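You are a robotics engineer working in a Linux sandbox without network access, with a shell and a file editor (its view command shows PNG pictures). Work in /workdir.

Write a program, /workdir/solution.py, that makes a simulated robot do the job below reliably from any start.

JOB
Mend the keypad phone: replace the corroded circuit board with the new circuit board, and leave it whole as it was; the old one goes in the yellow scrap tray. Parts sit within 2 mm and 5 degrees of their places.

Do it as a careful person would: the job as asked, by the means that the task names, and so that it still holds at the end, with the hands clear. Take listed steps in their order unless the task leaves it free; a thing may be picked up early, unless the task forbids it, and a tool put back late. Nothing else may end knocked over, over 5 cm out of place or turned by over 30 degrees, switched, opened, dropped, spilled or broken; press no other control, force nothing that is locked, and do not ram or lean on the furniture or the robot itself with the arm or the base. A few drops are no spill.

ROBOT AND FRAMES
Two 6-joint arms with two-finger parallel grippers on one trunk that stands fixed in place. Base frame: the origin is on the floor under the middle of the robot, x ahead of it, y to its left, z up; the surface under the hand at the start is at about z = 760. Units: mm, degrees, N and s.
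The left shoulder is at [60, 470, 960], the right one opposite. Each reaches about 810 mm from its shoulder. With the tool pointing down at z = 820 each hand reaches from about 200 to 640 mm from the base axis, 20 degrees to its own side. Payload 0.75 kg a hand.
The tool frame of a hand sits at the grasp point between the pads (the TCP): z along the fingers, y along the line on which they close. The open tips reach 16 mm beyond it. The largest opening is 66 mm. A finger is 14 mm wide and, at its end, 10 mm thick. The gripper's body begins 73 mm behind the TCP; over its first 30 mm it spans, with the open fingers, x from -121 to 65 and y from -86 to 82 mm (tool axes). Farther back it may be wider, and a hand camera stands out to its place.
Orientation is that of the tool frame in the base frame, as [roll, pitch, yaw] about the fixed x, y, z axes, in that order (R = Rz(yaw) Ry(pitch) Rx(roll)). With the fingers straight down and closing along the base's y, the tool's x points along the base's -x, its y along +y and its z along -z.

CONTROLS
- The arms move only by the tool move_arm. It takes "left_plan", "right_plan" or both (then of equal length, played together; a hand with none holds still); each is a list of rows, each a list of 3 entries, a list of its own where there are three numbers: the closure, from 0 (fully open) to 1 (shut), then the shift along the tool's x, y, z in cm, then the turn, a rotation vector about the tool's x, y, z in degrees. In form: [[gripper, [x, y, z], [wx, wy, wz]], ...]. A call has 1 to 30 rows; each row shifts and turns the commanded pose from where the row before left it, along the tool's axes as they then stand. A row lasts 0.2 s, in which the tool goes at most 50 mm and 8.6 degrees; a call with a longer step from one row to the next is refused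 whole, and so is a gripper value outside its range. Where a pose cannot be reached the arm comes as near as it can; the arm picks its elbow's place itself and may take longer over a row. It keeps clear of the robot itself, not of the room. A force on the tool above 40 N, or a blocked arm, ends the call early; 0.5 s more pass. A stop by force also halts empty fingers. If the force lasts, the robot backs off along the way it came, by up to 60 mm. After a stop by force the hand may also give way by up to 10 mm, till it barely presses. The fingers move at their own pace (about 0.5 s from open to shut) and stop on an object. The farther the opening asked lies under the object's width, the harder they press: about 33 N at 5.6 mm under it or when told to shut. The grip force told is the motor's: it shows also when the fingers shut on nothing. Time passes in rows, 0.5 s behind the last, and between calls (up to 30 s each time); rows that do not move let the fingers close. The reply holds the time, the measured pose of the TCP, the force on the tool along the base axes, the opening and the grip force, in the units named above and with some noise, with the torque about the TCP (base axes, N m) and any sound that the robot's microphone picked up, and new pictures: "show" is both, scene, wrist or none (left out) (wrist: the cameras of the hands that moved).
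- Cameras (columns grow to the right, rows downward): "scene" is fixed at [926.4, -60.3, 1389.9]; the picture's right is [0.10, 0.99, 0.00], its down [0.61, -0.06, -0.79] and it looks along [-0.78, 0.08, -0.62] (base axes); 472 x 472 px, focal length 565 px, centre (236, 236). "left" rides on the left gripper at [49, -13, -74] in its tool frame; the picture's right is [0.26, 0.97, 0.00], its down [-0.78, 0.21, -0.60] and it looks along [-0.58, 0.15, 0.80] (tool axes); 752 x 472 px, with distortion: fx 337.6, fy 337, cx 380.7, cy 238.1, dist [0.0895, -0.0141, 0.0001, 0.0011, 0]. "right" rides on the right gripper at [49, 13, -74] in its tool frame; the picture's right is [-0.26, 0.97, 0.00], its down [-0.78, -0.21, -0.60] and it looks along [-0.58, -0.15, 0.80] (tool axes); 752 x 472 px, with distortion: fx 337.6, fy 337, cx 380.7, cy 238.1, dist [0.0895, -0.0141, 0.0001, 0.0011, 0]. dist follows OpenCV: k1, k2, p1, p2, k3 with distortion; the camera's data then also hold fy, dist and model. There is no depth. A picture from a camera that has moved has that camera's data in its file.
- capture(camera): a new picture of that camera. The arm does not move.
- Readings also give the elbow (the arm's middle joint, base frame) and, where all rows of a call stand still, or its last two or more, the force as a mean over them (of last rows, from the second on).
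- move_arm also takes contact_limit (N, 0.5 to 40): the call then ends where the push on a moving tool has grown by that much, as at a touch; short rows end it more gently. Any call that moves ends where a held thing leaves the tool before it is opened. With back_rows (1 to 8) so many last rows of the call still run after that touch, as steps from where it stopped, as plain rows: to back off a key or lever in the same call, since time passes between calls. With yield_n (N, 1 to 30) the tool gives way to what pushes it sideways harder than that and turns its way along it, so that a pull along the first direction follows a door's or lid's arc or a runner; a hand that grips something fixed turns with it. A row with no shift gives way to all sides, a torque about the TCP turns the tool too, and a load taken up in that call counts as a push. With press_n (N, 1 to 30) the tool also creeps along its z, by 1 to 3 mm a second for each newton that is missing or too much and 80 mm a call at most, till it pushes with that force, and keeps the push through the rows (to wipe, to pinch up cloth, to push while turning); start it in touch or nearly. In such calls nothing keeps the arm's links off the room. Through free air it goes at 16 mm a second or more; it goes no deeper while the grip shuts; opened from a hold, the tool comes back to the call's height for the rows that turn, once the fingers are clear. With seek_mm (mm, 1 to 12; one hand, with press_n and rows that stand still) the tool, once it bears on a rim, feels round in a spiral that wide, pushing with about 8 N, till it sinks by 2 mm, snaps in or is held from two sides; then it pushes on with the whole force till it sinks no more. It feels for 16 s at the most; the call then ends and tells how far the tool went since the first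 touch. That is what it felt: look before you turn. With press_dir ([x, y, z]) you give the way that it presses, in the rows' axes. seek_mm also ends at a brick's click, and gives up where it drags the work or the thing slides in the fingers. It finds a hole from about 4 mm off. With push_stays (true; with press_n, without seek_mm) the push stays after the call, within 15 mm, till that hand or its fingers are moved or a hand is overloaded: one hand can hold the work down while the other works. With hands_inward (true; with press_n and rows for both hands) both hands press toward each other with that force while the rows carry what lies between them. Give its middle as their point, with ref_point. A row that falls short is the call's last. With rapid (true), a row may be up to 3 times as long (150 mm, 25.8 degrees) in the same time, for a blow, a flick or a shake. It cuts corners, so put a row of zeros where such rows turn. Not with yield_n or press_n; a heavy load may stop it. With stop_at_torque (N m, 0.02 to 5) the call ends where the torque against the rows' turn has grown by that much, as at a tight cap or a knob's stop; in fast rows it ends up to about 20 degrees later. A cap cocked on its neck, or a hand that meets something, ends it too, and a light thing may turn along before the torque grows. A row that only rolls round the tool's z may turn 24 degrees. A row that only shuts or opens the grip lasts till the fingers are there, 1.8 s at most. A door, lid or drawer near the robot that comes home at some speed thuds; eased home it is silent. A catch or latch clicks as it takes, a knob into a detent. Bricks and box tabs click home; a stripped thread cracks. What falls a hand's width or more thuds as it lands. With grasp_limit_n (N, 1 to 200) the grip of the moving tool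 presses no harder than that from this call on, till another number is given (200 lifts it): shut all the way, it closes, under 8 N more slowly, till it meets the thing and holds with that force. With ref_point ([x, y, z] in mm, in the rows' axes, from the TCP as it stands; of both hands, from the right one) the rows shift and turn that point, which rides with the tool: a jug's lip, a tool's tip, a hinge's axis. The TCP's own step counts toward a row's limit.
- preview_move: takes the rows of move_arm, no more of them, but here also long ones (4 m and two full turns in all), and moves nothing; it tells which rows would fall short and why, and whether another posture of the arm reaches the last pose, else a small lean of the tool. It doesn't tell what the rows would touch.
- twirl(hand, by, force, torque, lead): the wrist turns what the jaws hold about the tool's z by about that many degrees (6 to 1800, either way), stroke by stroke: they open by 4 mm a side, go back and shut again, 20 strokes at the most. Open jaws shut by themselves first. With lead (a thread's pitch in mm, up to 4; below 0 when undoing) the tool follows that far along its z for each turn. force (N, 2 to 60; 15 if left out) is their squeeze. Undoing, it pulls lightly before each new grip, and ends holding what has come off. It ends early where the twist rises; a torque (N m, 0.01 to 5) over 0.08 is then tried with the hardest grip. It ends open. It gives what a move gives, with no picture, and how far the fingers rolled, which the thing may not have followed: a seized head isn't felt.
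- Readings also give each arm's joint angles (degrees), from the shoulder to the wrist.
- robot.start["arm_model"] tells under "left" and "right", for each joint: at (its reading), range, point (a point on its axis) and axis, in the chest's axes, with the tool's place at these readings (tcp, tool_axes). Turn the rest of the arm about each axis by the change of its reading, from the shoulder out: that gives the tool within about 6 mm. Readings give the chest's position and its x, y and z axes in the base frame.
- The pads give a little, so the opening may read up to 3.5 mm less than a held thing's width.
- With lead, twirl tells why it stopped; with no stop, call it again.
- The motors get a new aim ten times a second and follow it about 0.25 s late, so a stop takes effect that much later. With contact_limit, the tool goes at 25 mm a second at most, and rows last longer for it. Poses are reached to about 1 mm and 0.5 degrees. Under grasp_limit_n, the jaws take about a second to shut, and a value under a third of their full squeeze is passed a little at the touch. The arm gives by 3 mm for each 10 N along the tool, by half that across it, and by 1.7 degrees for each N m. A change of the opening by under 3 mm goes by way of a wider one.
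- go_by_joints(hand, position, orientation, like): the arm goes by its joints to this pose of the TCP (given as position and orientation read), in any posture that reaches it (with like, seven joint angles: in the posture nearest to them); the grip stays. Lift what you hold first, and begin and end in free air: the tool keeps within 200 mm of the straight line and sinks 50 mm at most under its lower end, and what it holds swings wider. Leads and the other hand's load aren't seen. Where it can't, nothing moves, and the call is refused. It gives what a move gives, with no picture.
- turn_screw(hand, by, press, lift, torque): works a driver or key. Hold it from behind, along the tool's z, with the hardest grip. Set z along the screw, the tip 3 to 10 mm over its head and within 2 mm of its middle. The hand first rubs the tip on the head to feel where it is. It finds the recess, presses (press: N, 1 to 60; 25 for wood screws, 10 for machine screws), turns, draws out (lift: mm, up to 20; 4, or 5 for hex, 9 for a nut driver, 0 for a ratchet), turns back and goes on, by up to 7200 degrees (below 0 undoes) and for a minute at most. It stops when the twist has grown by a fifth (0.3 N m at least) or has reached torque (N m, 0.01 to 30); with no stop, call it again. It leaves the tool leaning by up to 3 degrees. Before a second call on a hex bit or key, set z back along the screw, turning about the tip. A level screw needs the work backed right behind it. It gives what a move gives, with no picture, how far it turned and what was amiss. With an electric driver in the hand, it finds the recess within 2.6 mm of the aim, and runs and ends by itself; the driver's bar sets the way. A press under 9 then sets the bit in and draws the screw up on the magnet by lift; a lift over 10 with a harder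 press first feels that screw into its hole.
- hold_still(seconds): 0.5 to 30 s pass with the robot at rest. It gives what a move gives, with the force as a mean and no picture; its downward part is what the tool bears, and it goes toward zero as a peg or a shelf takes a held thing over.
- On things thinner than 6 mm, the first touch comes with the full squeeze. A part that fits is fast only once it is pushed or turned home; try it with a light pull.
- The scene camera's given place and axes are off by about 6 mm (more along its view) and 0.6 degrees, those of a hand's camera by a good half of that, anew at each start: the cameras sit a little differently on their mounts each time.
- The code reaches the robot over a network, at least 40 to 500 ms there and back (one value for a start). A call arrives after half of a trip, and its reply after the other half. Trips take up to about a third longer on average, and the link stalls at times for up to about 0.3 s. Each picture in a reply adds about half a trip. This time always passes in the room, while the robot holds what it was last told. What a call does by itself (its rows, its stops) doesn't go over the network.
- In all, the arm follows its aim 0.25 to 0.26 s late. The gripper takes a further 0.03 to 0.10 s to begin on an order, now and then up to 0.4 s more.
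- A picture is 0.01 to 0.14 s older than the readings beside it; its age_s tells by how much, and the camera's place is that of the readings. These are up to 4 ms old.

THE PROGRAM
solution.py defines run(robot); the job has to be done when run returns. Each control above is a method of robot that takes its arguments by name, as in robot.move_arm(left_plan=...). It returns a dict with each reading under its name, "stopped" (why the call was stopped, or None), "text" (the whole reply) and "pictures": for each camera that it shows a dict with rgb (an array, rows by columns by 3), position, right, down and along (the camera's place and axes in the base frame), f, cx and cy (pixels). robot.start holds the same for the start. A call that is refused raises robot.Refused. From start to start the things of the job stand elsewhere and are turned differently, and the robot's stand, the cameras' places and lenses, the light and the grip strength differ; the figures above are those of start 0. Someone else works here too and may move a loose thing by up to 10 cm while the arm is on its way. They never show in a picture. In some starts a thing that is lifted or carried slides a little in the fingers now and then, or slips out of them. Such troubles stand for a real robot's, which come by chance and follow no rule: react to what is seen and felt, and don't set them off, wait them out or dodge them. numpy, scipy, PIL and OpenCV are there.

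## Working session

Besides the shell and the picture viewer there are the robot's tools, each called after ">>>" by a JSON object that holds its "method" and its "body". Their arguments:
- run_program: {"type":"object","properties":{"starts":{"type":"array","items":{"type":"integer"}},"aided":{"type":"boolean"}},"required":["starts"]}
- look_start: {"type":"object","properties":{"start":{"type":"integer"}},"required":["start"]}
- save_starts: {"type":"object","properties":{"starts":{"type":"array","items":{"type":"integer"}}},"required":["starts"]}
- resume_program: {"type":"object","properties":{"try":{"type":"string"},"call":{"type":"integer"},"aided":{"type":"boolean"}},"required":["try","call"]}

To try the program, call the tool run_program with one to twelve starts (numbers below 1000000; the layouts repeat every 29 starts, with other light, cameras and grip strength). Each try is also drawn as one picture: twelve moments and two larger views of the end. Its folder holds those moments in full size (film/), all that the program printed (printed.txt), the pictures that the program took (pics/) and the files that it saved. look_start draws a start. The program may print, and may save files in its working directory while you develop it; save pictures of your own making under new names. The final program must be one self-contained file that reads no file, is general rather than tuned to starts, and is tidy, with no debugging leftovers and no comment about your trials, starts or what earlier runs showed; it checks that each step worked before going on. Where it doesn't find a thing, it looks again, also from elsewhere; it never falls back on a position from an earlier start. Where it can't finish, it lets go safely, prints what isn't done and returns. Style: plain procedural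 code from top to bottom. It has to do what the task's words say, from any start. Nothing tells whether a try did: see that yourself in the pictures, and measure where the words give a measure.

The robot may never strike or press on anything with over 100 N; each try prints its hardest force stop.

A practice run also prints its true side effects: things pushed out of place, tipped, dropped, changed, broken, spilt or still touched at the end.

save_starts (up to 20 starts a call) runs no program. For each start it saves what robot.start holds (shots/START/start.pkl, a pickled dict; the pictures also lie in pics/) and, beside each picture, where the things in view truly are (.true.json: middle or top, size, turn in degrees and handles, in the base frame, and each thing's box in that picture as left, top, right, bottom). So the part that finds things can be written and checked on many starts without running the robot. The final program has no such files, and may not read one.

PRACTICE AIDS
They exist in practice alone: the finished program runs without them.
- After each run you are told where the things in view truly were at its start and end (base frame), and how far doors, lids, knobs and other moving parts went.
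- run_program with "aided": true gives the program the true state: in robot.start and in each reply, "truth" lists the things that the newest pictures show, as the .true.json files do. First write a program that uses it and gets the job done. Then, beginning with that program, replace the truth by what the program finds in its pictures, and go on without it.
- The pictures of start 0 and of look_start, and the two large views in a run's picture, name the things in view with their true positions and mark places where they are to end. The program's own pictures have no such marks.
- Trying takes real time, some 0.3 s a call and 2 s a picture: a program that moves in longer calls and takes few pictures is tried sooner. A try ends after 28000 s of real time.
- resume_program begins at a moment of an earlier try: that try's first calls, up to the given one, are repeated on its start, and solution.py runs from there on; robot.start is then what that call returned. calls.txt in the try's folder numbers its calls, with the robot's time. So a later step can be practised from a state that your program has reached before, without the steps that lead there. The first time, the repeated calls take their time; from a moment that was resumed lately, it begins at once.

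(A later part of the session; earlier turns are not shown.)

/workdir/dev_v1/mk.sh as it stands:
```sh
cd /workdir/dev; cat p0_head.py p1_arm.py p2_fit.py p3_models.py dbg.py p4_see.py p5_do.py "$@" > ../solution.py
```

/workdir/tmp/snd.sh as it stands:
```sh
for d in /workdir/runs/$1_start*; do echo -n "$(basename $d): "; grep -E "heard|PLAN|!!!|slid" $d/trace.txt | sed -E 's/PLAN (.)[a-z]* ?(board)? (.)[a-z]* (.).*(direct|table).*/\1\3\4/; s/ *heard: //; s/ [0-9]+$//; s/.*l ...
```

>>> {"method": "run_program", "body": {"starts": [127,129,130,131,132,133,134,135,136,137,138,139]}}

```text
start 127: the program ran to its end; ended at 690 s after 182 calls; force stops 0; side effects: none; picture: runs/046_start127/film.png
truly, at the start (base frame, mm): new circuit board middle [490.0, 194.0, 769.0], turned -80.0 degrees; inner frame middle [450.0, 50.0, 792.0], turned -90.0 degrees; blue back cover middle [450.0, 50.0, 798.0], turned -90.0 degrees; yellow scrap tray top [450.0, -115.0, 764.0], turned -90.0 degrees; yellow scrap tray middle [450.0, -115.0, 771.0], turned -90.0 degrees; keypad phone holder middle [450.0, 50.0, 774.0], turned -90.0 degrees; board rest middle [570.0, 224.0, 765.0], turned -60.0 degrees
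truly, at the end (base frame, mm): inner frame middle [450.0, 49.0, 792.0], turned -90.0 degrees; blue back cover middle [450.0, 49.0, 798.0], turned -90.0 degrees; corroded circuit board middle [448.0, -112.0, 767.0], turned -90.0 degrees; yellow scrap tray top [450.0, -112.0, 764.0], turned -89.0 degrees; charging cable middle [491.0, -363.0, 763.0]; charging plug middle [523.0, -280.0, 763.0], turned -90.0 degrees; yellow scrap tray middle [450.0, -112.0, 771.0], turned -89.0 degrees; board rest middle [570.0, 224.0, 765.0], turned -60.0 degrees; keypad phone holder middle [450.0, 49.0, 774.0], turned -90.0 degrees; bench charger middle [590.0, -510.0, 777.0], turned -90.0 degrees
the left hand was stopped: stopped in row 4 (left hand): the held thing left the tool; the commanded pose is now the measured one
The phone is mended and the old board is in the tray.

start 129: the program ran to its end; ended at 531 s after 159 calls; force stops 0; side effects: none; picture: runs/046_start129/film.png
truly, at the start (base frame, mm): new circuit board middle [460.0, 101.0, 774.0], turned -98.0 degrees; inner frame middle [350.0, 0.0, 792.0], turned -90.0 degrees; blue back cover middle [350.0, 0.0, 798.0], turned -90.0 degrees; yellow scrap tray top [350.0, -165.0, 764.0], turned -90.0 degrees; yellow scrap tray middle [350.0, -165.0, 771.0], turned -90.0 degrees; keypad phone holder middle [350.0, 0.0, 774.0], turned -90.0 degrees; spare battery middle [565.0, -125.0, 763.0], turned -90.0 degrees; spare battery middle [565.0, -190.0, 763.0], turned -90.0 degrees; board rest middle [430.0, 106.0, 765.0], turned -87.0 degrees; spare battery middle [565.0, -60.0, 763.0], turned -90.0 degrees; charging plug middle [423.0, -330.0, 763.0], turned -90.0 degrees; phone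 with a flat battery middle [550.0, -260.0, 764.0], turned 90.0 degrees; charging cable middle [391.0, -413.0, 763.0]; screen warming plate middle [680.0, -420.0, 797.0], turned -90.0 degrees
truly, at the end (base frame, mm): inner frame middle [350.0, 0.0, 792.0], turned -90.0 degrees; blue back cover middle [350.0, 0.0, 798.0], turned -90.0 degrees; corroded circuit board middle [349.0, -162.0, 767.0], turned -90.0 degrees; yellow scrap tray top [350.0, -166.0, 764.0], turned -90.0 degrees; charging plug middle [423.0, -330.0, 763.0], turned -90.0 degrees; charging cable middle [391.0, -413.0, 763.0]; yellow scrap tray middle [350.0, -166.0, 771.0], turned -90.0 degrees; phone with a flat battery middle [550.0, -260.0, 764.0], turned 90.0 degrees; board rest middle [430.0, 106.0, 765.0], turned -87.0 degrees; keypad phone holder middle [350.0, 0.0, 774.0], turned -90.0 degrees; bench charger middle [490.0, -560.0, 777.0], turned -90.0 degrees; spare battery middle [565.0, -125.0, 763.0], turned -90.0 degrees; warming plate key middle [610.0, -490.0, 788.0], slid to -0.0 (shut 0.0, open 2.0)
truly, parts that move: warming plate key slides from 0 (shut) to 2 (open) mm: -0 at the start, -0 to -0 on the way, -0 at the end
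The phone is mended and the old board is in the tray.

start 130: the program ran to its end; ended at 571 s after 167 calls; force stops 0; side effects: none; picture: runs/046_start130/film.png
truly, at the start (base frame, mm): new circuit board middle [374.0, 152.0, 763.0], turned -62.0 degrees; inner frame middle [450.0, -50.0, 792.0], turned -90.0 degrees; blue back cover middle [450.0, -50.0, 798.0], turned -90.0 degrees; yellow scrap tray top [450.0, -215.0, 764.0], turned -90.0 degrees; board rest middle [450.0, 95.0, 765.0], turned -90.0 degrees; yellow scrap tray middle [450.0, -215.0, 771.0], turned -90.0 degrees; keypad phone holder middle [450.0, -50.0, 774.0], turned -90.0 degrees; charging plug middle [523.0, -380.0, 763.0], turned -90.0 degrees; charging cable middle [491.0, -463.0, 763.0]; phone with a flat battery middle [650.0, -310.0, 764.0], turned 90.0 degrees; spare battery middle [665.0, -240.0, 763.0], turned -90.0 degrees; spare battery middle [665.0, -175.0, 763.0], turned -90.0 degrees; spare battery middle [665.0, -110.0, 763.0], turned -90.0 degrees
truly, at the end (base frame, mm): new circuit board middle [450.0, -49.0, 789.0], turned -90.0 degrees; inner frame middle [450.0, -49.0, 792.0], turned -90.0 degrees; blue back cover middle [450.0, -49.0, 798.0], turned -90.0 degrees; corroded circuit board middle [448.0, -215.0, 767.0], turned -90.0 degrees; yellow scrap tray top [450.0, -215.0, 764.0], turned -90.0 degrees; yellow scrap tray middle [450.0, -215.0, 771.0], turned -90.0 degrees; charging plug middle [523.0, -380.0, 763.0], turned -90.0 degrees; charging cable middle [491.0, -463.0, 763.0]; board rest middle [450.0, 95.0, 765.0], turned -90.0 degrees; keypad phone holder middle [450.0, -49.0, 774.0], turned -90.0 degrees;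 phone with a flat battery middle [650.0, -310.0, 764.0], turned 90.0 degrees
truly, parts that move: warming plate key slides from 0 (shut) to 2 (open) mm: -0 at the start, -0 to -0 on the way, -0 at the end
The phone is mended and the old board is in the tray.

start 131: the program ran to its end; ended at 524 s after 172 calls; force stops 0; side effects: none; picture: runs/046_start131/film.png
truly, at the start (base frame, mm): new circuit board middle [485.0, 156.0, 765.0], turned -84.0 degrees; inner frame middle [400.0, 50.0, 792.0], turned -90.0 degrees; blue back cover middle [400.0, 50.0, 798.0], turned -90.0 degrees; yellow scrap tray top [400.0, -115.0, 764.0], turned -90.0 degrees; yellow scrap tray middle [400.0, -115.0, 771.0], turned -90.0 degrees; board rest middle [389.0, 184.0, 765.0], turned -79.0 degrees; keypad phone holder middle [400.0, 50.0, 774.0], turned -90.0 degrees; charging plug middle [473.0, -280.0, 763.0], turned -90.0 degrees; spare battery middle [615.0, -75.0, 763.0], turned -90.0 degrees; charging cable middle [441.0, -363.0, 763.0]; spare battery middle [615.0, -140.0, 763.0], turned -90.0 degrees; phone with a flat battery middle [600.0, -210.0, 764.0], turned 90.0 degrees; spare battery middle [615.0, -10.0, 763.0], turned -90.0 degrees
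truly, at the end (base frame, mm): inner frame middle [400.0, 50.0, 792.0], turned -90.0 degrees; blue back cover middle [400.0, 50.0, 798.0], turned -90.0 degrees; corroded circuit board middle [400.0, -110.0, 767.0], turned -89.0 degrees; yellow scrap tray top [400.0, -115.0, 764.0], turned -90.0 degrees; charging cable middle [441.0, -363.0, 763.0]; board rest middle [389.0, 184.0, 765.0], turned -79.0 degrees; charging plug middle [473.0, -280.0, 763.0], turned -90.0 degrees; yellow scrap tray middle [400.0, -115.0, 771.0], turned -90.0 degrees; keypad phone holder middle [400.0, 50.0, 774.0], turned -90.0 degrees; bench charger middle [540.0, -510.0, 777.0], turned -90.0 degrees; phone with a flat battery middle [600.0, -210.0, 764.0], turned 90.0 degrees; warming plate key middle [660.0, -440.0, 788.0], slid to -0.0 (shut 0.0, open 2.0)
truly, parts that move: warming plate key slides from 0 (shut) to 2 (open) mm: -0 at the start, -0 to -0 on the way, -0 at the end
The phone is mended and the old board is in the tray.

start 132: the program ran to its end; ended at 569 s after 196 calls; force stops 0; side effects: none; picture: runs/046_start132/film.png
truly, at the start (base frame, mm): new circuit board middle [436.0, 197.0, 770.0], turned 12.0 degrees; inner frame middle [450.0, 50.0, 792.0], turned -90.0 degrees; blue back cover middle [450.0, 50.0, 798.0], turned -90.0 degrees; yellow scrap tray top [450.0, -115.0, 764.0], turned -90.0 degrees; yellow scrap tray middle [450.0, -115.0, 771.0], turned -90.0 degrees; keypad phone holder middle [450.0, 50.0, 774.0], turned -90.0 degrees; board rest middle [492.0, 196.0, 765.0], turned -66.0 degrees; charging plug middle [523.0, -280.0, 763.0], turned -90.0 degrees; charging cable middle [491.0, -363.0, 763.0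]; spare battery middle [665.0, -75.0, 763.0], turned -90.0 degrees; spare battery middle [665.0, -140.0, 763.0], turned -90.0 degrees; phone with a flat battery middle [650.0, -210.0, 764.0], turned 90.0 degrees; spare battery middle [665.0, -10.0, 763.0], turned -90.0 degrees
truly, at the end (base frame, mm): inner frame middle [450.0, 49.0, 792.0], turned -90.0 degrees; blue back cover middle [450.0, 49.0, 798.0], turned -91.0 degrees; corroded circuit board middle [448.0, -113.0, 767.0], turned -91.0 degrees; yellow scrap tray top [450.0, -110.0, 764.0], turned -90.0 degrees; charging cable middle [491.0, -363.0, 763.0]; charging plug middle [523.0, -280.0, 763.0], turned -90.0 degrees; board rest middle [492.0, 196.0, 765.0], turned -66.0 degrees; yellow scrap tray middle [450.0, -110.0, 771.0], turned -90.0 degrees; keypad phone holder middle [450.0, 49.0, 774.0], turned -90.0 degrees; bench charger middle [590.0, -510.0, 777.0], turned -90.0 degrees
the left hand was stopped: stopped in row 5 (left hand): the held thing left the tool; the commanded pose is now the measured one
The phone is mended and the old board is in the tray.

start 133: the program ran to its end; ended at 670 s after 223 calls; force stops 0; side effects: none; picture: runs/046_start133/film.png
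truly, at the start (base frame, mm): new circuit board middle [426.0, 156.0, 768.0], turned -83.0 degrees; inner frame middle [450.0, -50.0, 792.0], turned -90.0 degrees; blue back cover middle [450.0, -50.0, 798.0], turned -90.0 degrees; yellow scrap tray top [450.0, -215.0, 764.0], turned -90.0 degrees; keypad phone holder middle [450.0, -50.0, 774.0], turned -90.0 degrees; board rest middle [505.0, 123.0, 765.0], turned -97.0 degrees; yellow scrap tray middle [450.0, -215.0, 771.0], turned -90.0 degrees; charging plug middle [523.0, -380.0, 763.0], turned -90.0 degrees; charging cable middle [491.0, -463.0, 763.0]; phone with a flat battery middle [650.0, -310.0, 764.0], turned 90.0 degrees; spare battery middle [665.0, -240.0, 763.0], turned -90.0 degrees; spare battery middle [665.0, -175.0, 763.0], turned -90.0 degrees; spare battery middle [665.0, -110.0, 763.0], turned -90.0 degrees
truly, at the end (base frame, mm): new circuit board middle [450.0, -50.0, 789.0], turned -90.0 degrees; inner frame middle [450.0, -50.0, 792.0], turned -90.0 degrees; blue back cover middle [450.0, -50.0, 798.0], turned -90.0 degrees; corroded circuit board middle [448.0, -212.0, 767.0], turned -88.0 degrees; yellow scrap tray top [450.0, -213.0, 764.0], turned -89.0 degrees; yellow scrap tray middle [450.0, -213.0, 771.0], turned -89.0 degrees; charging plug middle [523.0, -380.0, 763.0], turned -90.0 degrees; charging cable middle [491.0, -463.0, 763.0]; board rest middle [505.0, 123.0, 765.0], turned -97.0 degrees; keypad phone holder middle [450.0, -50.0, 774.0], turned -90.0 degrees; phone with a flat battery middle [650.0, -310.0, 764.0], turned 90.0 degrees
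truly, parts that move: warming plate key slides from 0 (shut) to 2 (open) mm: -0 at the start, -0 to -0 on the way, -0 at the end
the right hand was stopped: stopped in row 8 (right hand): the held thing left the tool; the commanded pose is now the measured one
the right hand was stopped: stopped in row 19 (right hand): the held thing left the tool; the commanded pose is now the measured one
The phone is mended and the old board is in the tray.

start 134: the program ran to its end; ended at 531 s after 162 calls; force stops 0; side effects: none; picture: runs/046_start134/film.png
truly, at the start (base frame, mm): new circuit board middle [413.0, 207.0, 769.0], turned 85.0 degrees; inner frame middle [350.0, 50.0, 792.0], turned -90.0 degrees; blue back cover middle [350.0, 50.0, 798.0], turned -90.0 degrees; yellow scrap tray top [350.0, -115.0, 764.0], turned -90.0 degrees; yellow scrap tray middle [350.0, -115.0, 771.0], turned -90.0 degrees; keypad phone holder middle [350.0, 50.0, 774.0], turned -90.0 degrees; board rest middle [370.0, 245.0, 765.0], turned -107.0 degrees; charging plug middle [423.0, -280.0, 763.0], turned -90.0 degrees; spare battery middle [565.0, -75.0, 763.0], turned -90.0 degrees; spare battery middle [565.0, -10.0, 763.0], turned -90.0 degrees; spare battery middle [565.0, -140.0, 763.0], turned -90.0 degrees; phone with a flat battery middle [550.0, -210.0, 764.0], turned 90.0 degrees; charging cable middle [391.0, -363.0, 763.0]
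truly, at the end (base frame, mm): inner frame middle [350.0, 49.0, 792.0], turned -90.0 degrees; blue back cover middle [350.0, 49.0, 798.0], turned -90.0 degrees; corroded circuit board middle [352.0, -113.0, 767.0], turned -90.0 degrees; yellow scrap tray top [350.0, -115.0, 764.0], turned -90.0 degrees; board rest middle [370.0, 246.0, 765.0], turned -107.0 degrees; charging cable middle [391.0, -363.0, 763.0]; charging plug middle [423.0, -280.0, 763.0], turned -90.0 degrees; yellow scrap tray middle [350.0, -115.0, 771.0], turned -90.0 degrees; bench charger middle [490.0, -510.0, 777.0], turned -90.0 degrees; keypad phone holder middle [350.0, 49.0, 774.0], turned -90.0 degrees; phone with a flat battery middle [550.0, -210.0, 764.0], turned 90.0 degrees; warming plate key middle [610.0, -440.0, 788.0], slid to -0.0 (shut 0.0, open 2.0); spare battery middle [565.0, -140.0, 763.0], turned -90.0 degrees
truly, parts that move: warming plate key slides from 0 (shut) to 2 (open) mm: -0 at the start, -0 to -0 on the way, -0 at the end; short tweezers leg turns from 0 (shut) to 3 (open) degrees: -0 at the start, -0 to -0 on the way, -0 at the end
The phone is mended and the old board is in the tray.

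start 135: the program ran to its end; ended at 530 s after 168 calls; force stops 0; side effects: none; picture: runs/046_start135/film.png
truly, at the start (base frame, mm): new circuit board middle [524.0, 162.0, 768.0], turned -73.0 degrees; inner frame middle [450.0, 50.0, 792.0], turned -90.0 degrees; blue back cover middle [450.0, 50.0, 798.0], turned -90.0 degrees; yellow scrap tray top [450.0, -115.0, 764.0], turned -90.0 degrees; yellow scrap tray middle [450.0, -115.0, 771.0], turned -90.0 degrees; board rest middle [430.0, 183.0, 765.0], turned -103.0 degrees; keypad phone holder middle [450.0, 50.0, 774.0], turned -90.0 degrees; charging plug middle [523.0, -280.0, 763.0], turned -90.0 degrees; charging cable middle [491.0, -363.0, 763.0]; spare battery middle [665.0, -75.0, 763.0], turned -90.0 degrees; spare battery middle [665.0, -140.0, 763.0], turned -90.0 degrees; phone with a flat battery middle [650.0, -210.0, 764.0], turned 90.0 degrees; spare battery middle [665.0, -10.0, 763.0], turned -90.0 degrees
truly, at the end (base frame, mm): inner frame middle [450.0, 49.0, 792.0], turned -90.0 degrees; blue back cover middle [450.0, 49.0, 798.0], turned -90.0 degrees; corroded circuit board middle [450.0, -118.0, 767.0], turned -90.0 degrees; yellow scrap tray top [450.0, -119.0, 764.0], turned -90.0 degrees; board rest middle [430.0, 183.0, 765.0], turned -103.0 degrees; charging cable middle [491.0, -363.0, 763.0]; charging plug middle [523.0, -280.0, 763.0], turned -90.0 degrees; yellow scrap tray middle [450.0, -119.0, 771.0], turned -90.0 degrees; keypad phone holder middle [450.0, 49.0, 774.0], turned -90.0 degrees; bench charger middle [590.0, -510.0, 777.0], turned -90.0 degrees
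truly, parts that move: short tweezers leg turns from 0 (shut) to 3 (open) degrees: -0 at the start, -0 to -0 on the way, -0 at the end
The phone is mended and the old board is in the tray.

start 136: the program ran to its end; ended at 588 s after 174 calls; force stops 0; side effects: none; picture: runs/046_start136/film.png
truly, at the start (base frame, mm): new circuit board middle [463.0, 180.0, 769.0], turned 19.0 degrees; inner frame middle [450.0, -50.0, 792.0], turned -90.0 degrees; blue back cover middle [450.0, -50.0, 798.0], turned -90.0 degrees; yellow scrap tray top [450.0, -215.0, 764.0], turned -90.0 degrees; keypad phone holder middle [450.0, -50.0, 774.0], turned -90.0 degrees; board rest middle [525.0, 133.0, 765.0], turned -99.0 degrees; yellow scrap tray middle [450.0, -215.0, 771.0], turned -90.0 degrees; spare battery middle [665.0, -110.0, 763.0], turned -90.0 degrees
truly, at the end (base frame, mm): new circuit board middle [450.0, -50.0, 789.0], turned -90.0 degrees; inner frame middle [450.0, -50.0, 792.0], turned -90.0 degrees; blue back cover middle [450.0, -50.0, 798.0], turned -90.0 degrees; corroded circuit board middle [448.0, -211.0, 767.0], turned -90.0 degrees; yellow scrap tray top [450.0, -215.0, 764.0], turned -90.0 degrees; yellow scrap tray middle [450.0, -215.0, 771.0], turned -90.0 degrees; charging plug middle [523.0, -380.0, 763.0], turned -90.0 degrees; charging cable middle [491.0, -463.0, 763.0]; board rest middle [525.0, 133.0, 765.0], turned -99.0 degrees; keypad phone holder middle [450.0, -50.0, 774.0], turned -90.0 degrees; phone with a flat battery middle [650.0, -310.0, 764.0], turned 90.0 degrees
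truly, parts that move: warming plate key slides from 0 (shut) to 2 (open) mm: -0 at the start, -0 to -0 on the way, -0 at the end
The phone is mended and the old board is in the tray.

start 137: the program ran to its end; ended at 573 s after 179 calls; force stops 0; side effects: none; picture: runs/046_start137/film.png
truly, at the start (base frame, mm): new circuit board middle [397.0, 169.0, 765.0], turned -161.0 degrees; inner frame middle [450.0, -50.0, 792.0], turned -90.0 degrees; blue back cover middle [450.0, -50.0, 798.0], turned -90.0 degrees; yellow scrap tray top [450.0, -215.0, 764.0], turned -90.0 degrees; yellow scrap tray middle [450.0, -215.0, 771.0], turned -90.0 degrees; keypad phone holder middle [450.0, -50.0, 774.0], turned -90.0 degrees; board rest middle [450.0, 95.0, 765.0], turned -90.0 degrees; charging plug middle [523.0, -380.0, 763.0], turned -90.0 degrees; spare battery middle [665.0, -175.0, 763.0], turned -90.0 degrees; spare battery middle [665.0, -110.0, 763.0], turned -90.0 degrees; spare battery middle [665.0, -240.0, 763.0], turned -90.0 degrees; charging cable middle [491.0, -463.0, 763.0]; phone with a flat battery middle [650.0, -310.0, 764.0], turned 90.0 degrees
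truly, at the end (base frame, mm): new circuit board middle [450.0, -50.0, 789.0], turned -90.0 degrees; inner frame middle [450.0, -50.0, 792.0], turned -90.0 degrees; blue back cover middle [450.0, -50.0, 798.0], turned -90.0 degrees; corroded circuit board middle [450.0, -213.0, 767.0], turned -91.0 degrees; yellow scrap tray top [450.0, -213.0, 764.0], turned -89.0 degrees; yellow scrap tray middle [450.0, -213.0, 771.0], turned -89.0 degrees; charging plug middle [523.0, -380.0, 763.0], turned -90.0 degrees; charging cable middle [491.0, -463.0, 763.0]; board rest middle [450.0, 95.0, 765.0], turned -90.0 degrees; keypad phone holder middle [450.0, -50.0, 774.0], turned -90.0 degrees; phone with a flat battery middle [650.0, -310.0, 764.0], turned 90.0 degrees
truly, parts that move: warming plate key slides from 0 (shut) to 2 (open) mm: -0 at the start, -0 to -0 on the way, -0 at the end
The phone is mended and the old board is in the tray.

start 138: the program ran to its end; ended at 852 s after 256 calls; force stops 0; side effects: none; picture: runs/046_start138/film.png
truly, at the start (base frame, mm): new circuit board middle [453.0, 107.0, 771.0], turned -142.0 degrees; inner frame middle [450.0, -50.0, 792.0], turned -90.0 degrees; blue back cover middle [450.0, -50.0, 798.0], turned -90.0 degrees; yellow scrap tray top [450.0, -215.0, 764.0], turned -90.0 degrees; yellow scrap tray middle [450.0, -215.0, 771.0], turned -90.0 degrees; board rest middle [480.0, 134.0, 765.0], turned -89.0 degrees; keypad phone holder middle [450.0, -50.0, 774.0], turned -90.0 degrees; charging plug middle [523.0, -380.0, 763.0], turned -90.0 degrees; spare battery middle [665.0, -175.0, 763.0], turned -90.0 degrees; spare battery middle [665.0, -240.0, 763.0], turned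 -90.0 degrees; spare battery middle [665.0, -110.0, 763.0], turned -90.0 degrees; phone with a flat battery middle [650.0, -310.0, 764.0], turned 90.0 degrees; charging cable middle [491.0, -463.0, 763.0]
truly, at the end (base frame, mm): new circuit board middle [452.0, -44.0, 789.0], turned -94.0 degrees; inner frame middle [452.0, -44.0, 792.0], turned -94.0 degrees; blue back cover middle [452.0, -44.0, 798.0], turned -94.0 degrees; corroded circuit board middle [451.0, -216.0, 767.0], turned -90.0 degrees; yellow scrap tray top [450.0, -216.0, 764.0], turned -90.0 degrees; yellow scrap tray middle [450.0, -216.0, 771.0], turned -90.0 degrees; charging plug middle [523.0, -380.0, 763.0], turned -90.0 degrees; charging cable middle [491.0, -463.0, 763.0]; board rest middle [479.0, 133.0, 765.0], turned -89.0 degrees; keypad phone holder middle [452.0, -44.0, 774.0], turned -94.0 degrees; phone with a flat battery middle [650.0, -310.0, 764.0], turned 90.0 degrees
truly, parts that move: warming plate key slides from 0 (shut) to 2 (open) mm: -0 at the start, -0 to -0 on the way, -0 at the end
the right hand was stopped: stopped in row 6 (right hand): the held thing left the tool; the commanded pose is now the measured one
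the right hand was stopped: stopped in row 3 (right hand): the held thing left the tool; the commanded pose is now the measured one
the right hand was stopped: stopped in row 7 (right hand): the held thing left the tool; the commanded pose is now the measured one
no grasp suits the frame
the fingers missed the frame
the right hand was stopped: stopped in row 9 (right hand): the held thing left the tool; the commanded pose is now the measured one
The phone is mended and the old board is in the tray.

start 139: the program ran to its end; ended at 629 s after 188 calls; force stops 0; side effects: none; picture: runs/046_start139/film.png
truly, at the start (base frame, mm): new circuit board middle [451.0, 209.0, 763.0], turned 109.0 degrees; inner frame middle [450.0, -50.0, 792.0], turned -90.0 degrees; blue back cover middle [450.0, -50.0, 798.0], turned -90.0 degrees; yellow scrap tray top [450.0, -215.0, 764.0], turned -90.0 degrees; yellow scrap tray middle [450.0, -215.0, 771.0], turned -90.0 degrees; keypad phone holder middle [450.0, -50.0, 774.0], turned -90.0 degrees; charging plug middle [523.0, -380.0, 763.0], turned -90.0 degrees; board rest middle [450.0, 95.0, 765.0], turned -90.0 degrees; charging cable middle [491.0, -463.0, 763.0]; phone with a flat battery middle [650.0, -310.0, 764.0], turned 90.0 degrees; spare battery middle [665.0, -240.0, 763.0], turned -90.0 degrees; spare battery middle [665.0, -175.0, 763.0], turned -90.0 degrees; spare battery middle [665.0, -110.0, 763.0], turned -90.0 degrees
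truly, at the end (base frame, mm): new circuit board middle [450.0, -51.0, 789.0], turned -90.0 degrees; inner frame middle [450.0, -51.0, 792.0], turned -90.0 degrees; blue back cover middle [450.0, -51.0, 798.0], turned -89.0 degrees; corroded circuit board middle [451.0, -213.0, 767.0], turned -90.0 degrees; yellow scrap tray top [450.0, -215.0, 764.0], turned -90.0 degrees; yellow scrap tray middle [450.0, -215.0, 771.0], turned -90.0 degrees; charging plug middle [523.0, -380.0, 763.0], turned -90.0 degrees; charging cable middle [491.0, -463.0, 763.0]; board rest middle [450.0, 95.0, 765.0], turned -90.0 degrees; keypad phone holder middle [450.0, -51.0, 774.0], turned -90.0 degrees; phone with a flat battery middle [650.0, -310.0, 764.0], turned 90.0 degrees
truly, parts that move: warming plate key slides from 0 (shut) to 2 (open) mm: -0 at the start, -0 to -0 on the way, -0 at the end
the new board is not where it was
The phone is mended and the old board is in the tray.
```

```bash
cd /workdir; sh tmp/snd.sh 046; awk '/PLAN frame seat/{c++} c>=1' runs/046_start138/trace.txt | cut -c1-165 | head -75
```

```text
046_start127: cal SLIP cal pop bal fal pop otl otr nsl fsl snap bsl csl snap OK 0.4 [0.4 0.4 0.8 0.8]
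046_start129: cal pop bal fal pop otr nsl fsl snap bsl csl snap OK 0.3 [0.4 0.3 0.7 0.7]
046_start130: car pop bar far pop otr nsl nsr fsr snap bsr csr snap OK 0.2 [ 0.2 -0.3 -0.8 -0.3]
046_start131: cal pop bal fal pop otl otr nsl fsl snap bsl csl snap OK 0.3 [0.2 0.1 0.6 0.7]
046_start132: cal pop bal fal pop otl otr nsl fsl snap bsl SLIP bsl csl snap OK 0.5 [0.1 0.2 1.  0.9]
046_start133: car pop bar far pop otr nsl nsr nsr fsr SLIP fsr snap bsr SLIP bsr bsr csr snap pop snap OK 0.3 [0.2 0.1 0.1 0.2]
046_start134: cal pop bal fal pop otr nsl fsl snap bsl csl snap OK 0.3 [0.5 0.2 0.9 1.3]
046_start135: cal pop bal fal pop otl otr nsl fsl snap bsl csl snap OK 0.4 [0.5 0.4 0.4 0.5]
046_start136: car pop bar far pop otr nsl nsr fsr snap bsr csr snap OK 0.2 [0.4 0.3 0.1 0.3]
046_start137: car pop bar far pop otr nsl nsr fsr snap bsr csr snap OK 0.1 [0.3 0.  0.2 0.4]
046_start138: car pop bar far SLIP far SLIP far pop SLIP otr nsl nsr fsr SLIDE fsr SLIDE fsr SLIDE fsr SLIDE fsr SLIDE fsr SLIDE [no grasp suits the frame] fsr SLIDE fsr [the fingers missed the frame] fsr SLIP fsr snap bsr csr snap OK 0.2 [0.1 0.2 0.4 0.3]
046_start139: car pop bar far pop otr nsl [the new board is not where it was] nsl nsr fsr snap bsr csr snap pop snap OK 0.5 [ 0.3 -0.  -0.2  0.1]
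PLAN frame seat right -18 0 direct 44.3 short 19.2
105  498 r look   [-38.2  -1.5  82.1   0.   -0.8   0. ] F [ 0.  2. -2.] o 62.9   fra 0.95/0.84 tra 0.92/0.65 fra 0.95/0.84 frame moved 1 slope 1.1
anchor [ 2.1 -1.9 -0.7  0.  -0.9 -0.5]
106  502 r survey [ 392.5 -176.9 1002.2    0.1   -0.5   41.1] F [1. 1. 0.] o 66.0   hol 0.95/0.71 
107  507 r touch  [ 444.2 -137.8  825.     0.2   -0.2   41. ] F [-1. -1. -1.] o 66.0   fra 0.94/0.77 tra 0.93/0.64 fra 0.94/0.82 fra 0.95/0.82 tra 0.84/0.60 fra 0.95
108  513 r touch  [ 3.2  1.9  1.5  0.  -0.8  0. ] F [ 0. -1.  6.] o 20.4 stopped in row 9 (  
109  516 r slid   [ 4.2 -3.1  1.  -0.2 -1.1  0.1] F [4. 1. 5.] o 20.5   
PLAN frame seat right -18 0 direct 54.1 short 23.1
110  521 r look   [-42.8   1.   81.3   0.3  -1.3   0.4] F [ 2.  2. -1.] o 63.0   fra 0.95/0.83 tra 0.93/0.65 fra 0.95/0.84 frame moved 8 slope 1.0
anchor [ 2.1 -1.6 -0.4  0.  -0.8 -0.3]
111  525 r survey [ 378.  -181.1  997.9    0.    -0.1   42.4] F [-1.  0. -1.] o 66.3   hol 0.95/0.70 
112  530 r touch  [ 429.  -140.1  825.     0.    -0.2   41.6] F [ 0.  1. -1.] o 66.3   fra 0.94/0.76 tra 0.94/0.66 fra 0.94/0.84 fra 0.94/0.80 tra 0.82/0.54 fra 0.94
113  536 r touch  [ 2.2 -0.3  2.5  0.  -0.7 -0.1] F [0. 0. 4.] o 19.9 stopped in row 8 (  
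114  539 r slid   [ 2.2  5.4  1.7  0.3 -0.4  0.1] F [-6. -2.  9.] o 19.7   
PLAN frame seat right -18 0 direct 52.0 short 22.3
115  544 r look   [-32.4  -4.6  82.8   0.2  -1.3   0.4] F [1. 1. 0.] o 62.8   fra 0.94/0.84 tra 0.91/0.65 fra 0.94/0.84 frame moved 6 slope 1.3
anchor [ 2.2 -2.   0.  -0.  -0.9 -0.5]
116  548 r survey [ 398.3 -175.  1000.7    0.    -0.1   40.8] F [-1.  0. -1.] o 66.0   hol 0.94/0.72 
117  554 r touch  [ 449.4 -135.7  824.3    0.1    0.1   40.6] F [ 1.  0. -1.] o 66.0   fra 0.94/0.78 tra 0.93/0.64 fra 0.94/0.82 fra 0.94/0.82 tra 0.84/0.61 fra 0.94
118  559 r touch  [ 2.2 -0.8  2.   0.  -0.6 -0.2] F [0. 0. 5.] o 19.9 stopped in row 8 (  
119  564 r slid   [ 0.6 -1.7 -0.9 -0.4 -0.5  0. ] F [-2. -1.  1.] o 19.9   
PLAN frame seat right -18 0 direct 52.1 short 22.4
120  569 r look   [-49.3  -2.1  82.9   0.   -0.9   0.9] F [1. 0. 0.] o 63.4   fra 0.94/0.83 tra 0.92/0.60 fra 0.94/0.83 frame moved 13 slope 0.9
anchor [ 2.  -2.3 -1.  -0.1 -0.8 -0.3]
121  573 r survey [ 364.6 -177.3  999.7   -0.1    0.    43.6] F [1. 0. 0.] o 63.4   hol 0.96/0.70 
122  578 r touch  [ 412.7 -135.6  823.6    0.1   -0.2   43.3] F [0. 0. 0.] o 63.4   fra 0.94/0.75 tra 0.94/0.66 fra 0.94/0.83 fra 0.94/0.81 tra 0.82/0.49 fra 0.94/0.
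123  584 r touch  [ 1.6 -0.8  0.8  0.1 -0.4  0. ] F [1. 0. 3.] o 19.8 stopped in row 9 (  
124  587 r slid   [ 4.9 -2.5 -0.1 -0.3 -1.1  0. ] F [4. 2. 7.] o 20.1   
PLAN frame seat right -18 0 direct 19.9 short 9.5
125  592 r look   [-44.    0.1  82.4   0.3  -1.3   0.8] F [1. 1. 0.] o 62.8   fra 0.95/0.85 tra 0.91/0.59 fra 0.95/0.84 frame moved 8 slope 0.8
anchor [ 2.3 -1.8  0.5 -0.1 -0.7 -0.4]
126  596 r survey [ 348.2 -179.9 1000.4    0.1    0.1   44.8] F [ 1.  1. -1.] o 65.7   hol 0.95/0.69 
127  601 r touch  [ 398.5 -135.   824.2    0.2   -0.4   44.7] F [1. 2. 0.] o 65.7   fra 0.94/0.76 tra 0.92/0.64 fra 0.94/0.85 fra 0.94/0.81 tra 0.81/0.48 fra 0.94/0.
128  607 r touch  [ 1.4 -1.   1.8  0.1 -0.4  0. ] F [0. 1. 4.] o 20.0 stopped in row 7 (  
129  610 r slid   [ 5.5 -3.2  1.7 -0.2 -1.3  0. ] F [2. 0. 4.] o 20.4   
PLAN frame seat right -18 0 direct 16.0 short 7.9
130  615 r look   [-38.   -0.5  83.7   0.6  -1.3   0.8] F [3. 2. 0.] o 62.8   fra 0.95/0.84 frame moved 2 slope 1.3
anchor [ 1.7 -1.8 -0.6 -0.1 -0.3 -0.3]
131  619 r survey [ 328.8 -179.7 1000.     0.     0.    47. ] F [1. 1. 1.] o 65.9   hol 0.91/0.68 
132  623 r touch  [ 373.2 -134.6  823.2    0.1   -0.2   46.6] F [-2. -1. -1.] o 65.9   fra 0.94/0.82 fra 0.95/0.86 [ 367.9 -138.7  760.1    0.9    1.    -4.3] shift 
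133  628 r touch  [ 2.1 -1.   2.4  0.  -0.7 -0.3] F [-1.  1.  4.] o 19.8 stopped in row 8 (  
134  632 r slid   [ 1.9  6.4  1.8  0.3 -0.5  0.1] F [-4. -1. 11.] o 19.0   
!!! no grasp suits the frame
PLAN frame seat right -18 0 direct 43.2 short 18.8
135  639 r look   [-30.1  -4.3  83.1   0.4  -1.3   0.1] F [-1.  0.  0.] o 62.8   fra 0.95/0.88 tra 0.92/0.60 fra 0.95/0.88 frame moved 8 slope 1.3
anchor [ 1.4 -1.7  0.  -0.1 -0.5 -0.3]
136  643 r survey [ 347.8 -174.5 1000.    -0.1    0.4   45.6] F [ 0.  0. -1.] o 65.7   hol 0.95/0.71 
137  648 r touch  [ 393.  -129.8  824.7    0.    -0.1   45.4] F [-2. -2. -1.] o 65.7   fra 0.94/0.82 tra 0.93/0.63 fra 0.94/0.84 fra 0.95/0.84 tra 0.81/0.48 fra 0.95
138  654 r touch  [ 3.  -1.1  1.9  0.  -0.8 -0.2] F [0. 1. 4.] o 20.0 stopped in row 8 (  
139  657 r slid   [ 5.  -2.3  1.6 -0.2 -1.3  0.1] F [3. 2. 6.] o 20.3   
PLAN frame seat right -18 0 direct 15.3 short 7.6
140  662 r look   [-39.1   0.2  82.8   0.4  -1.4   0.1] F [1. 2. 0.] o 63.2   fra 0.94/0.84 frame moved 2 slope 1.3
141  665 r take25 [-1.  -1.  28.   0.   0.5 -0.3] F [-2. -2.  1.] o 63.2   fra 0.95/0.80 
142  667 r take0  [ 2.2  1.3  4.7 -0.3  0.3 -0.4] F [1. 0. 6.] o 63.6   fra 0.94/0.81 
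143  669 r take0  [ 2.1  1.4  5.1  0.3 -0.1 -0.4] F [-1. -2. 12.] o 64.3   fra 0.94/0.82 
144  671 r grip   [ 349.8 -138.5  783.4    0.3   -0.2   -3.9] F [ 0. -1. 10.] o 0.0   
!!! the fingers missed the frame
PLAN frame seat right -18 0 direct 17.8 short 7.4
145  677 r look   [-34.6 -23.7  81.5  -0.1  -1.6   6.1] F [0. 0. 0.] o 63.0   fra 0.86/0.79 frame moved 22 slope 1.6
146  680 r take25 [-1.7 -1.6 24.1  0.1  1.1  0.3] F [1. 1. 0.] o 63.0   fra 0.85/0.84 
147  682 r take0  [0.1 0.6 1.  0.1 0.5 0.1] F [-1. -1.  0.] o 63.0   fra 0.82/0.84 
148  684 r grip   [ 348.6 -114.3  780.4    0.2    0.7   -9.8] F [-1. -1.  0.] o 51.2   
149  687 r lift   [ 347.8 -115.6  793.5   -0.2    0.9   -9.8] F [0. 0. 0.] o 51.2   fra 0.78/0.83 [-0.1 -0.1  0.7  0.   0.5  0. ]
!!! the right hand was stopped: stopped in row 9 (right hand): the held thing left the tool; the commanded pose is now the measured one
anchor [ 3.1  3.7  1.3 -0.5 -0.2 -4.6]
150  695 r survey [ 328.9 -160.9  998.7    0.     0.3   48.7] F [ 0.  0. -1.] o 65.8   hol 0.91/0.71 
find frame [ 366.7 -117.8]  fra m1.19 0.93/0.86 [ 351.3 -130.6  758.6    1.6    1.2   -1.2]
151  705 r look   [-30.5 -15.9  53.9   0.1  -0.6   4.2] F [ 0. -1. -1.] o 62.6   fra 0.87/0.81 frame moved 14 slope 0.7
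PLAN frame seat right -18 0 direct 0.0 short 0.0
152  707 r look   [-37.5  -2.2  84.1   0.3  -1.    0.2] F [-1. -1. -1.] o 62.6   fra 0.88/0.84 frame moved 0 slope 1.4
153  710 r take25 [ 0.1  0.4 27.4 -0.1  0.5 -0.1] F [ 0. -2. -1.] o 62.6   fra 0.85/0.83 
154  712 r take0  [ 1.8  2.1  1.9 -0.2  0.4 -0.2] F [2. 3. 0.] o 62.6   fra 0.87/0.82 
155  714 r take0  [ 0.6  0.7 -1.3  0.   0.2 -0.2] F [ 3.  2. -2.] o 62.6   fra 0.86/0.82 
156  716 r grip   [ 329.2 -114.9  777.3    0.     0.4   -6.1] F [1. 1. 0.] o 51.0   
157  718 r lift   [ 327.9 -117.   790.5   -0.6    0.6   -6.1] F [ 0. -1. -2.] o 51.0   fra 0.82/0.83 [ 0.3 -0.1 -1.7 -0.2  0.1  0.1]
```

```bash
cd /workdir; ls; ls dev; wc -l dev/*.py; cat dev/final.sh; cat dev/mk.sh
```

```text
dev
dev_v1
dev_v2
dev_v3
dev_v4
dev_v5
dev_v6
dev_v7
final_v1.py
final_v2.py
pics
runs
shots
solution.py
start0
tmp
base.py
dbg.py
e1.py
e10.py
e11.py
e12.py
e13.py
e14.py
e15.py
e2.py
e3.py
e4.py
e5.py
e6.py
e7.py
e8.py
e9.py
final.sh
geo.py
kin.py
mk.sh
models.py
mont.py
off.py
p0_head.py
p1_arm.py
p2_fit.py
p3_models.py
p4_see.py
p5_do.py
vis0.py
x1.py
x2.py
    33 dev/base.py
    25 dev/dbg.py
    28 dev/e1.py
    25 dev/e10.py
    26 dev/e11.py
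    17 dev/e12.py
    31 dev/e13.py
    38 dev/e14.py
    24 dev/e15.py
    22 dev/e2.py
    22 dev/e3.py
    19 dev/e4.py
    46 dev/e5.py
    19 dev/e6.py
    44 dev/e7.py
    26 dev/e8.py
    36 dev/e9.py
    44 dev/geo.py
    18 dev/kin.py
    38 dev/models.py
    14 dev/mont.py
    37 dev/off.py
    79 dev/p0_head.py
   197 dev/p1_arm.py
   233 dev/p2_fit.py
    55 dev/p3_models.py
   365 dev/p4_see.py
   551 dev/p5_do.py
   160 dev/vis0.py
    56 dev/x1.py
    37 dev/x2.py
  2365 total
cd /workdir/dev; cat p0_head.py p1_arm.py p2_fit.py p3_models.py p4_see.py p5_do.py | grep -v '#DBG' > ../solution.py
cd /workdir/dev; cat p0_head.py p1_arm.py p2_fit.py p3_models.py dbg.py p4_see.py p5_do.py > ../solution.py
```

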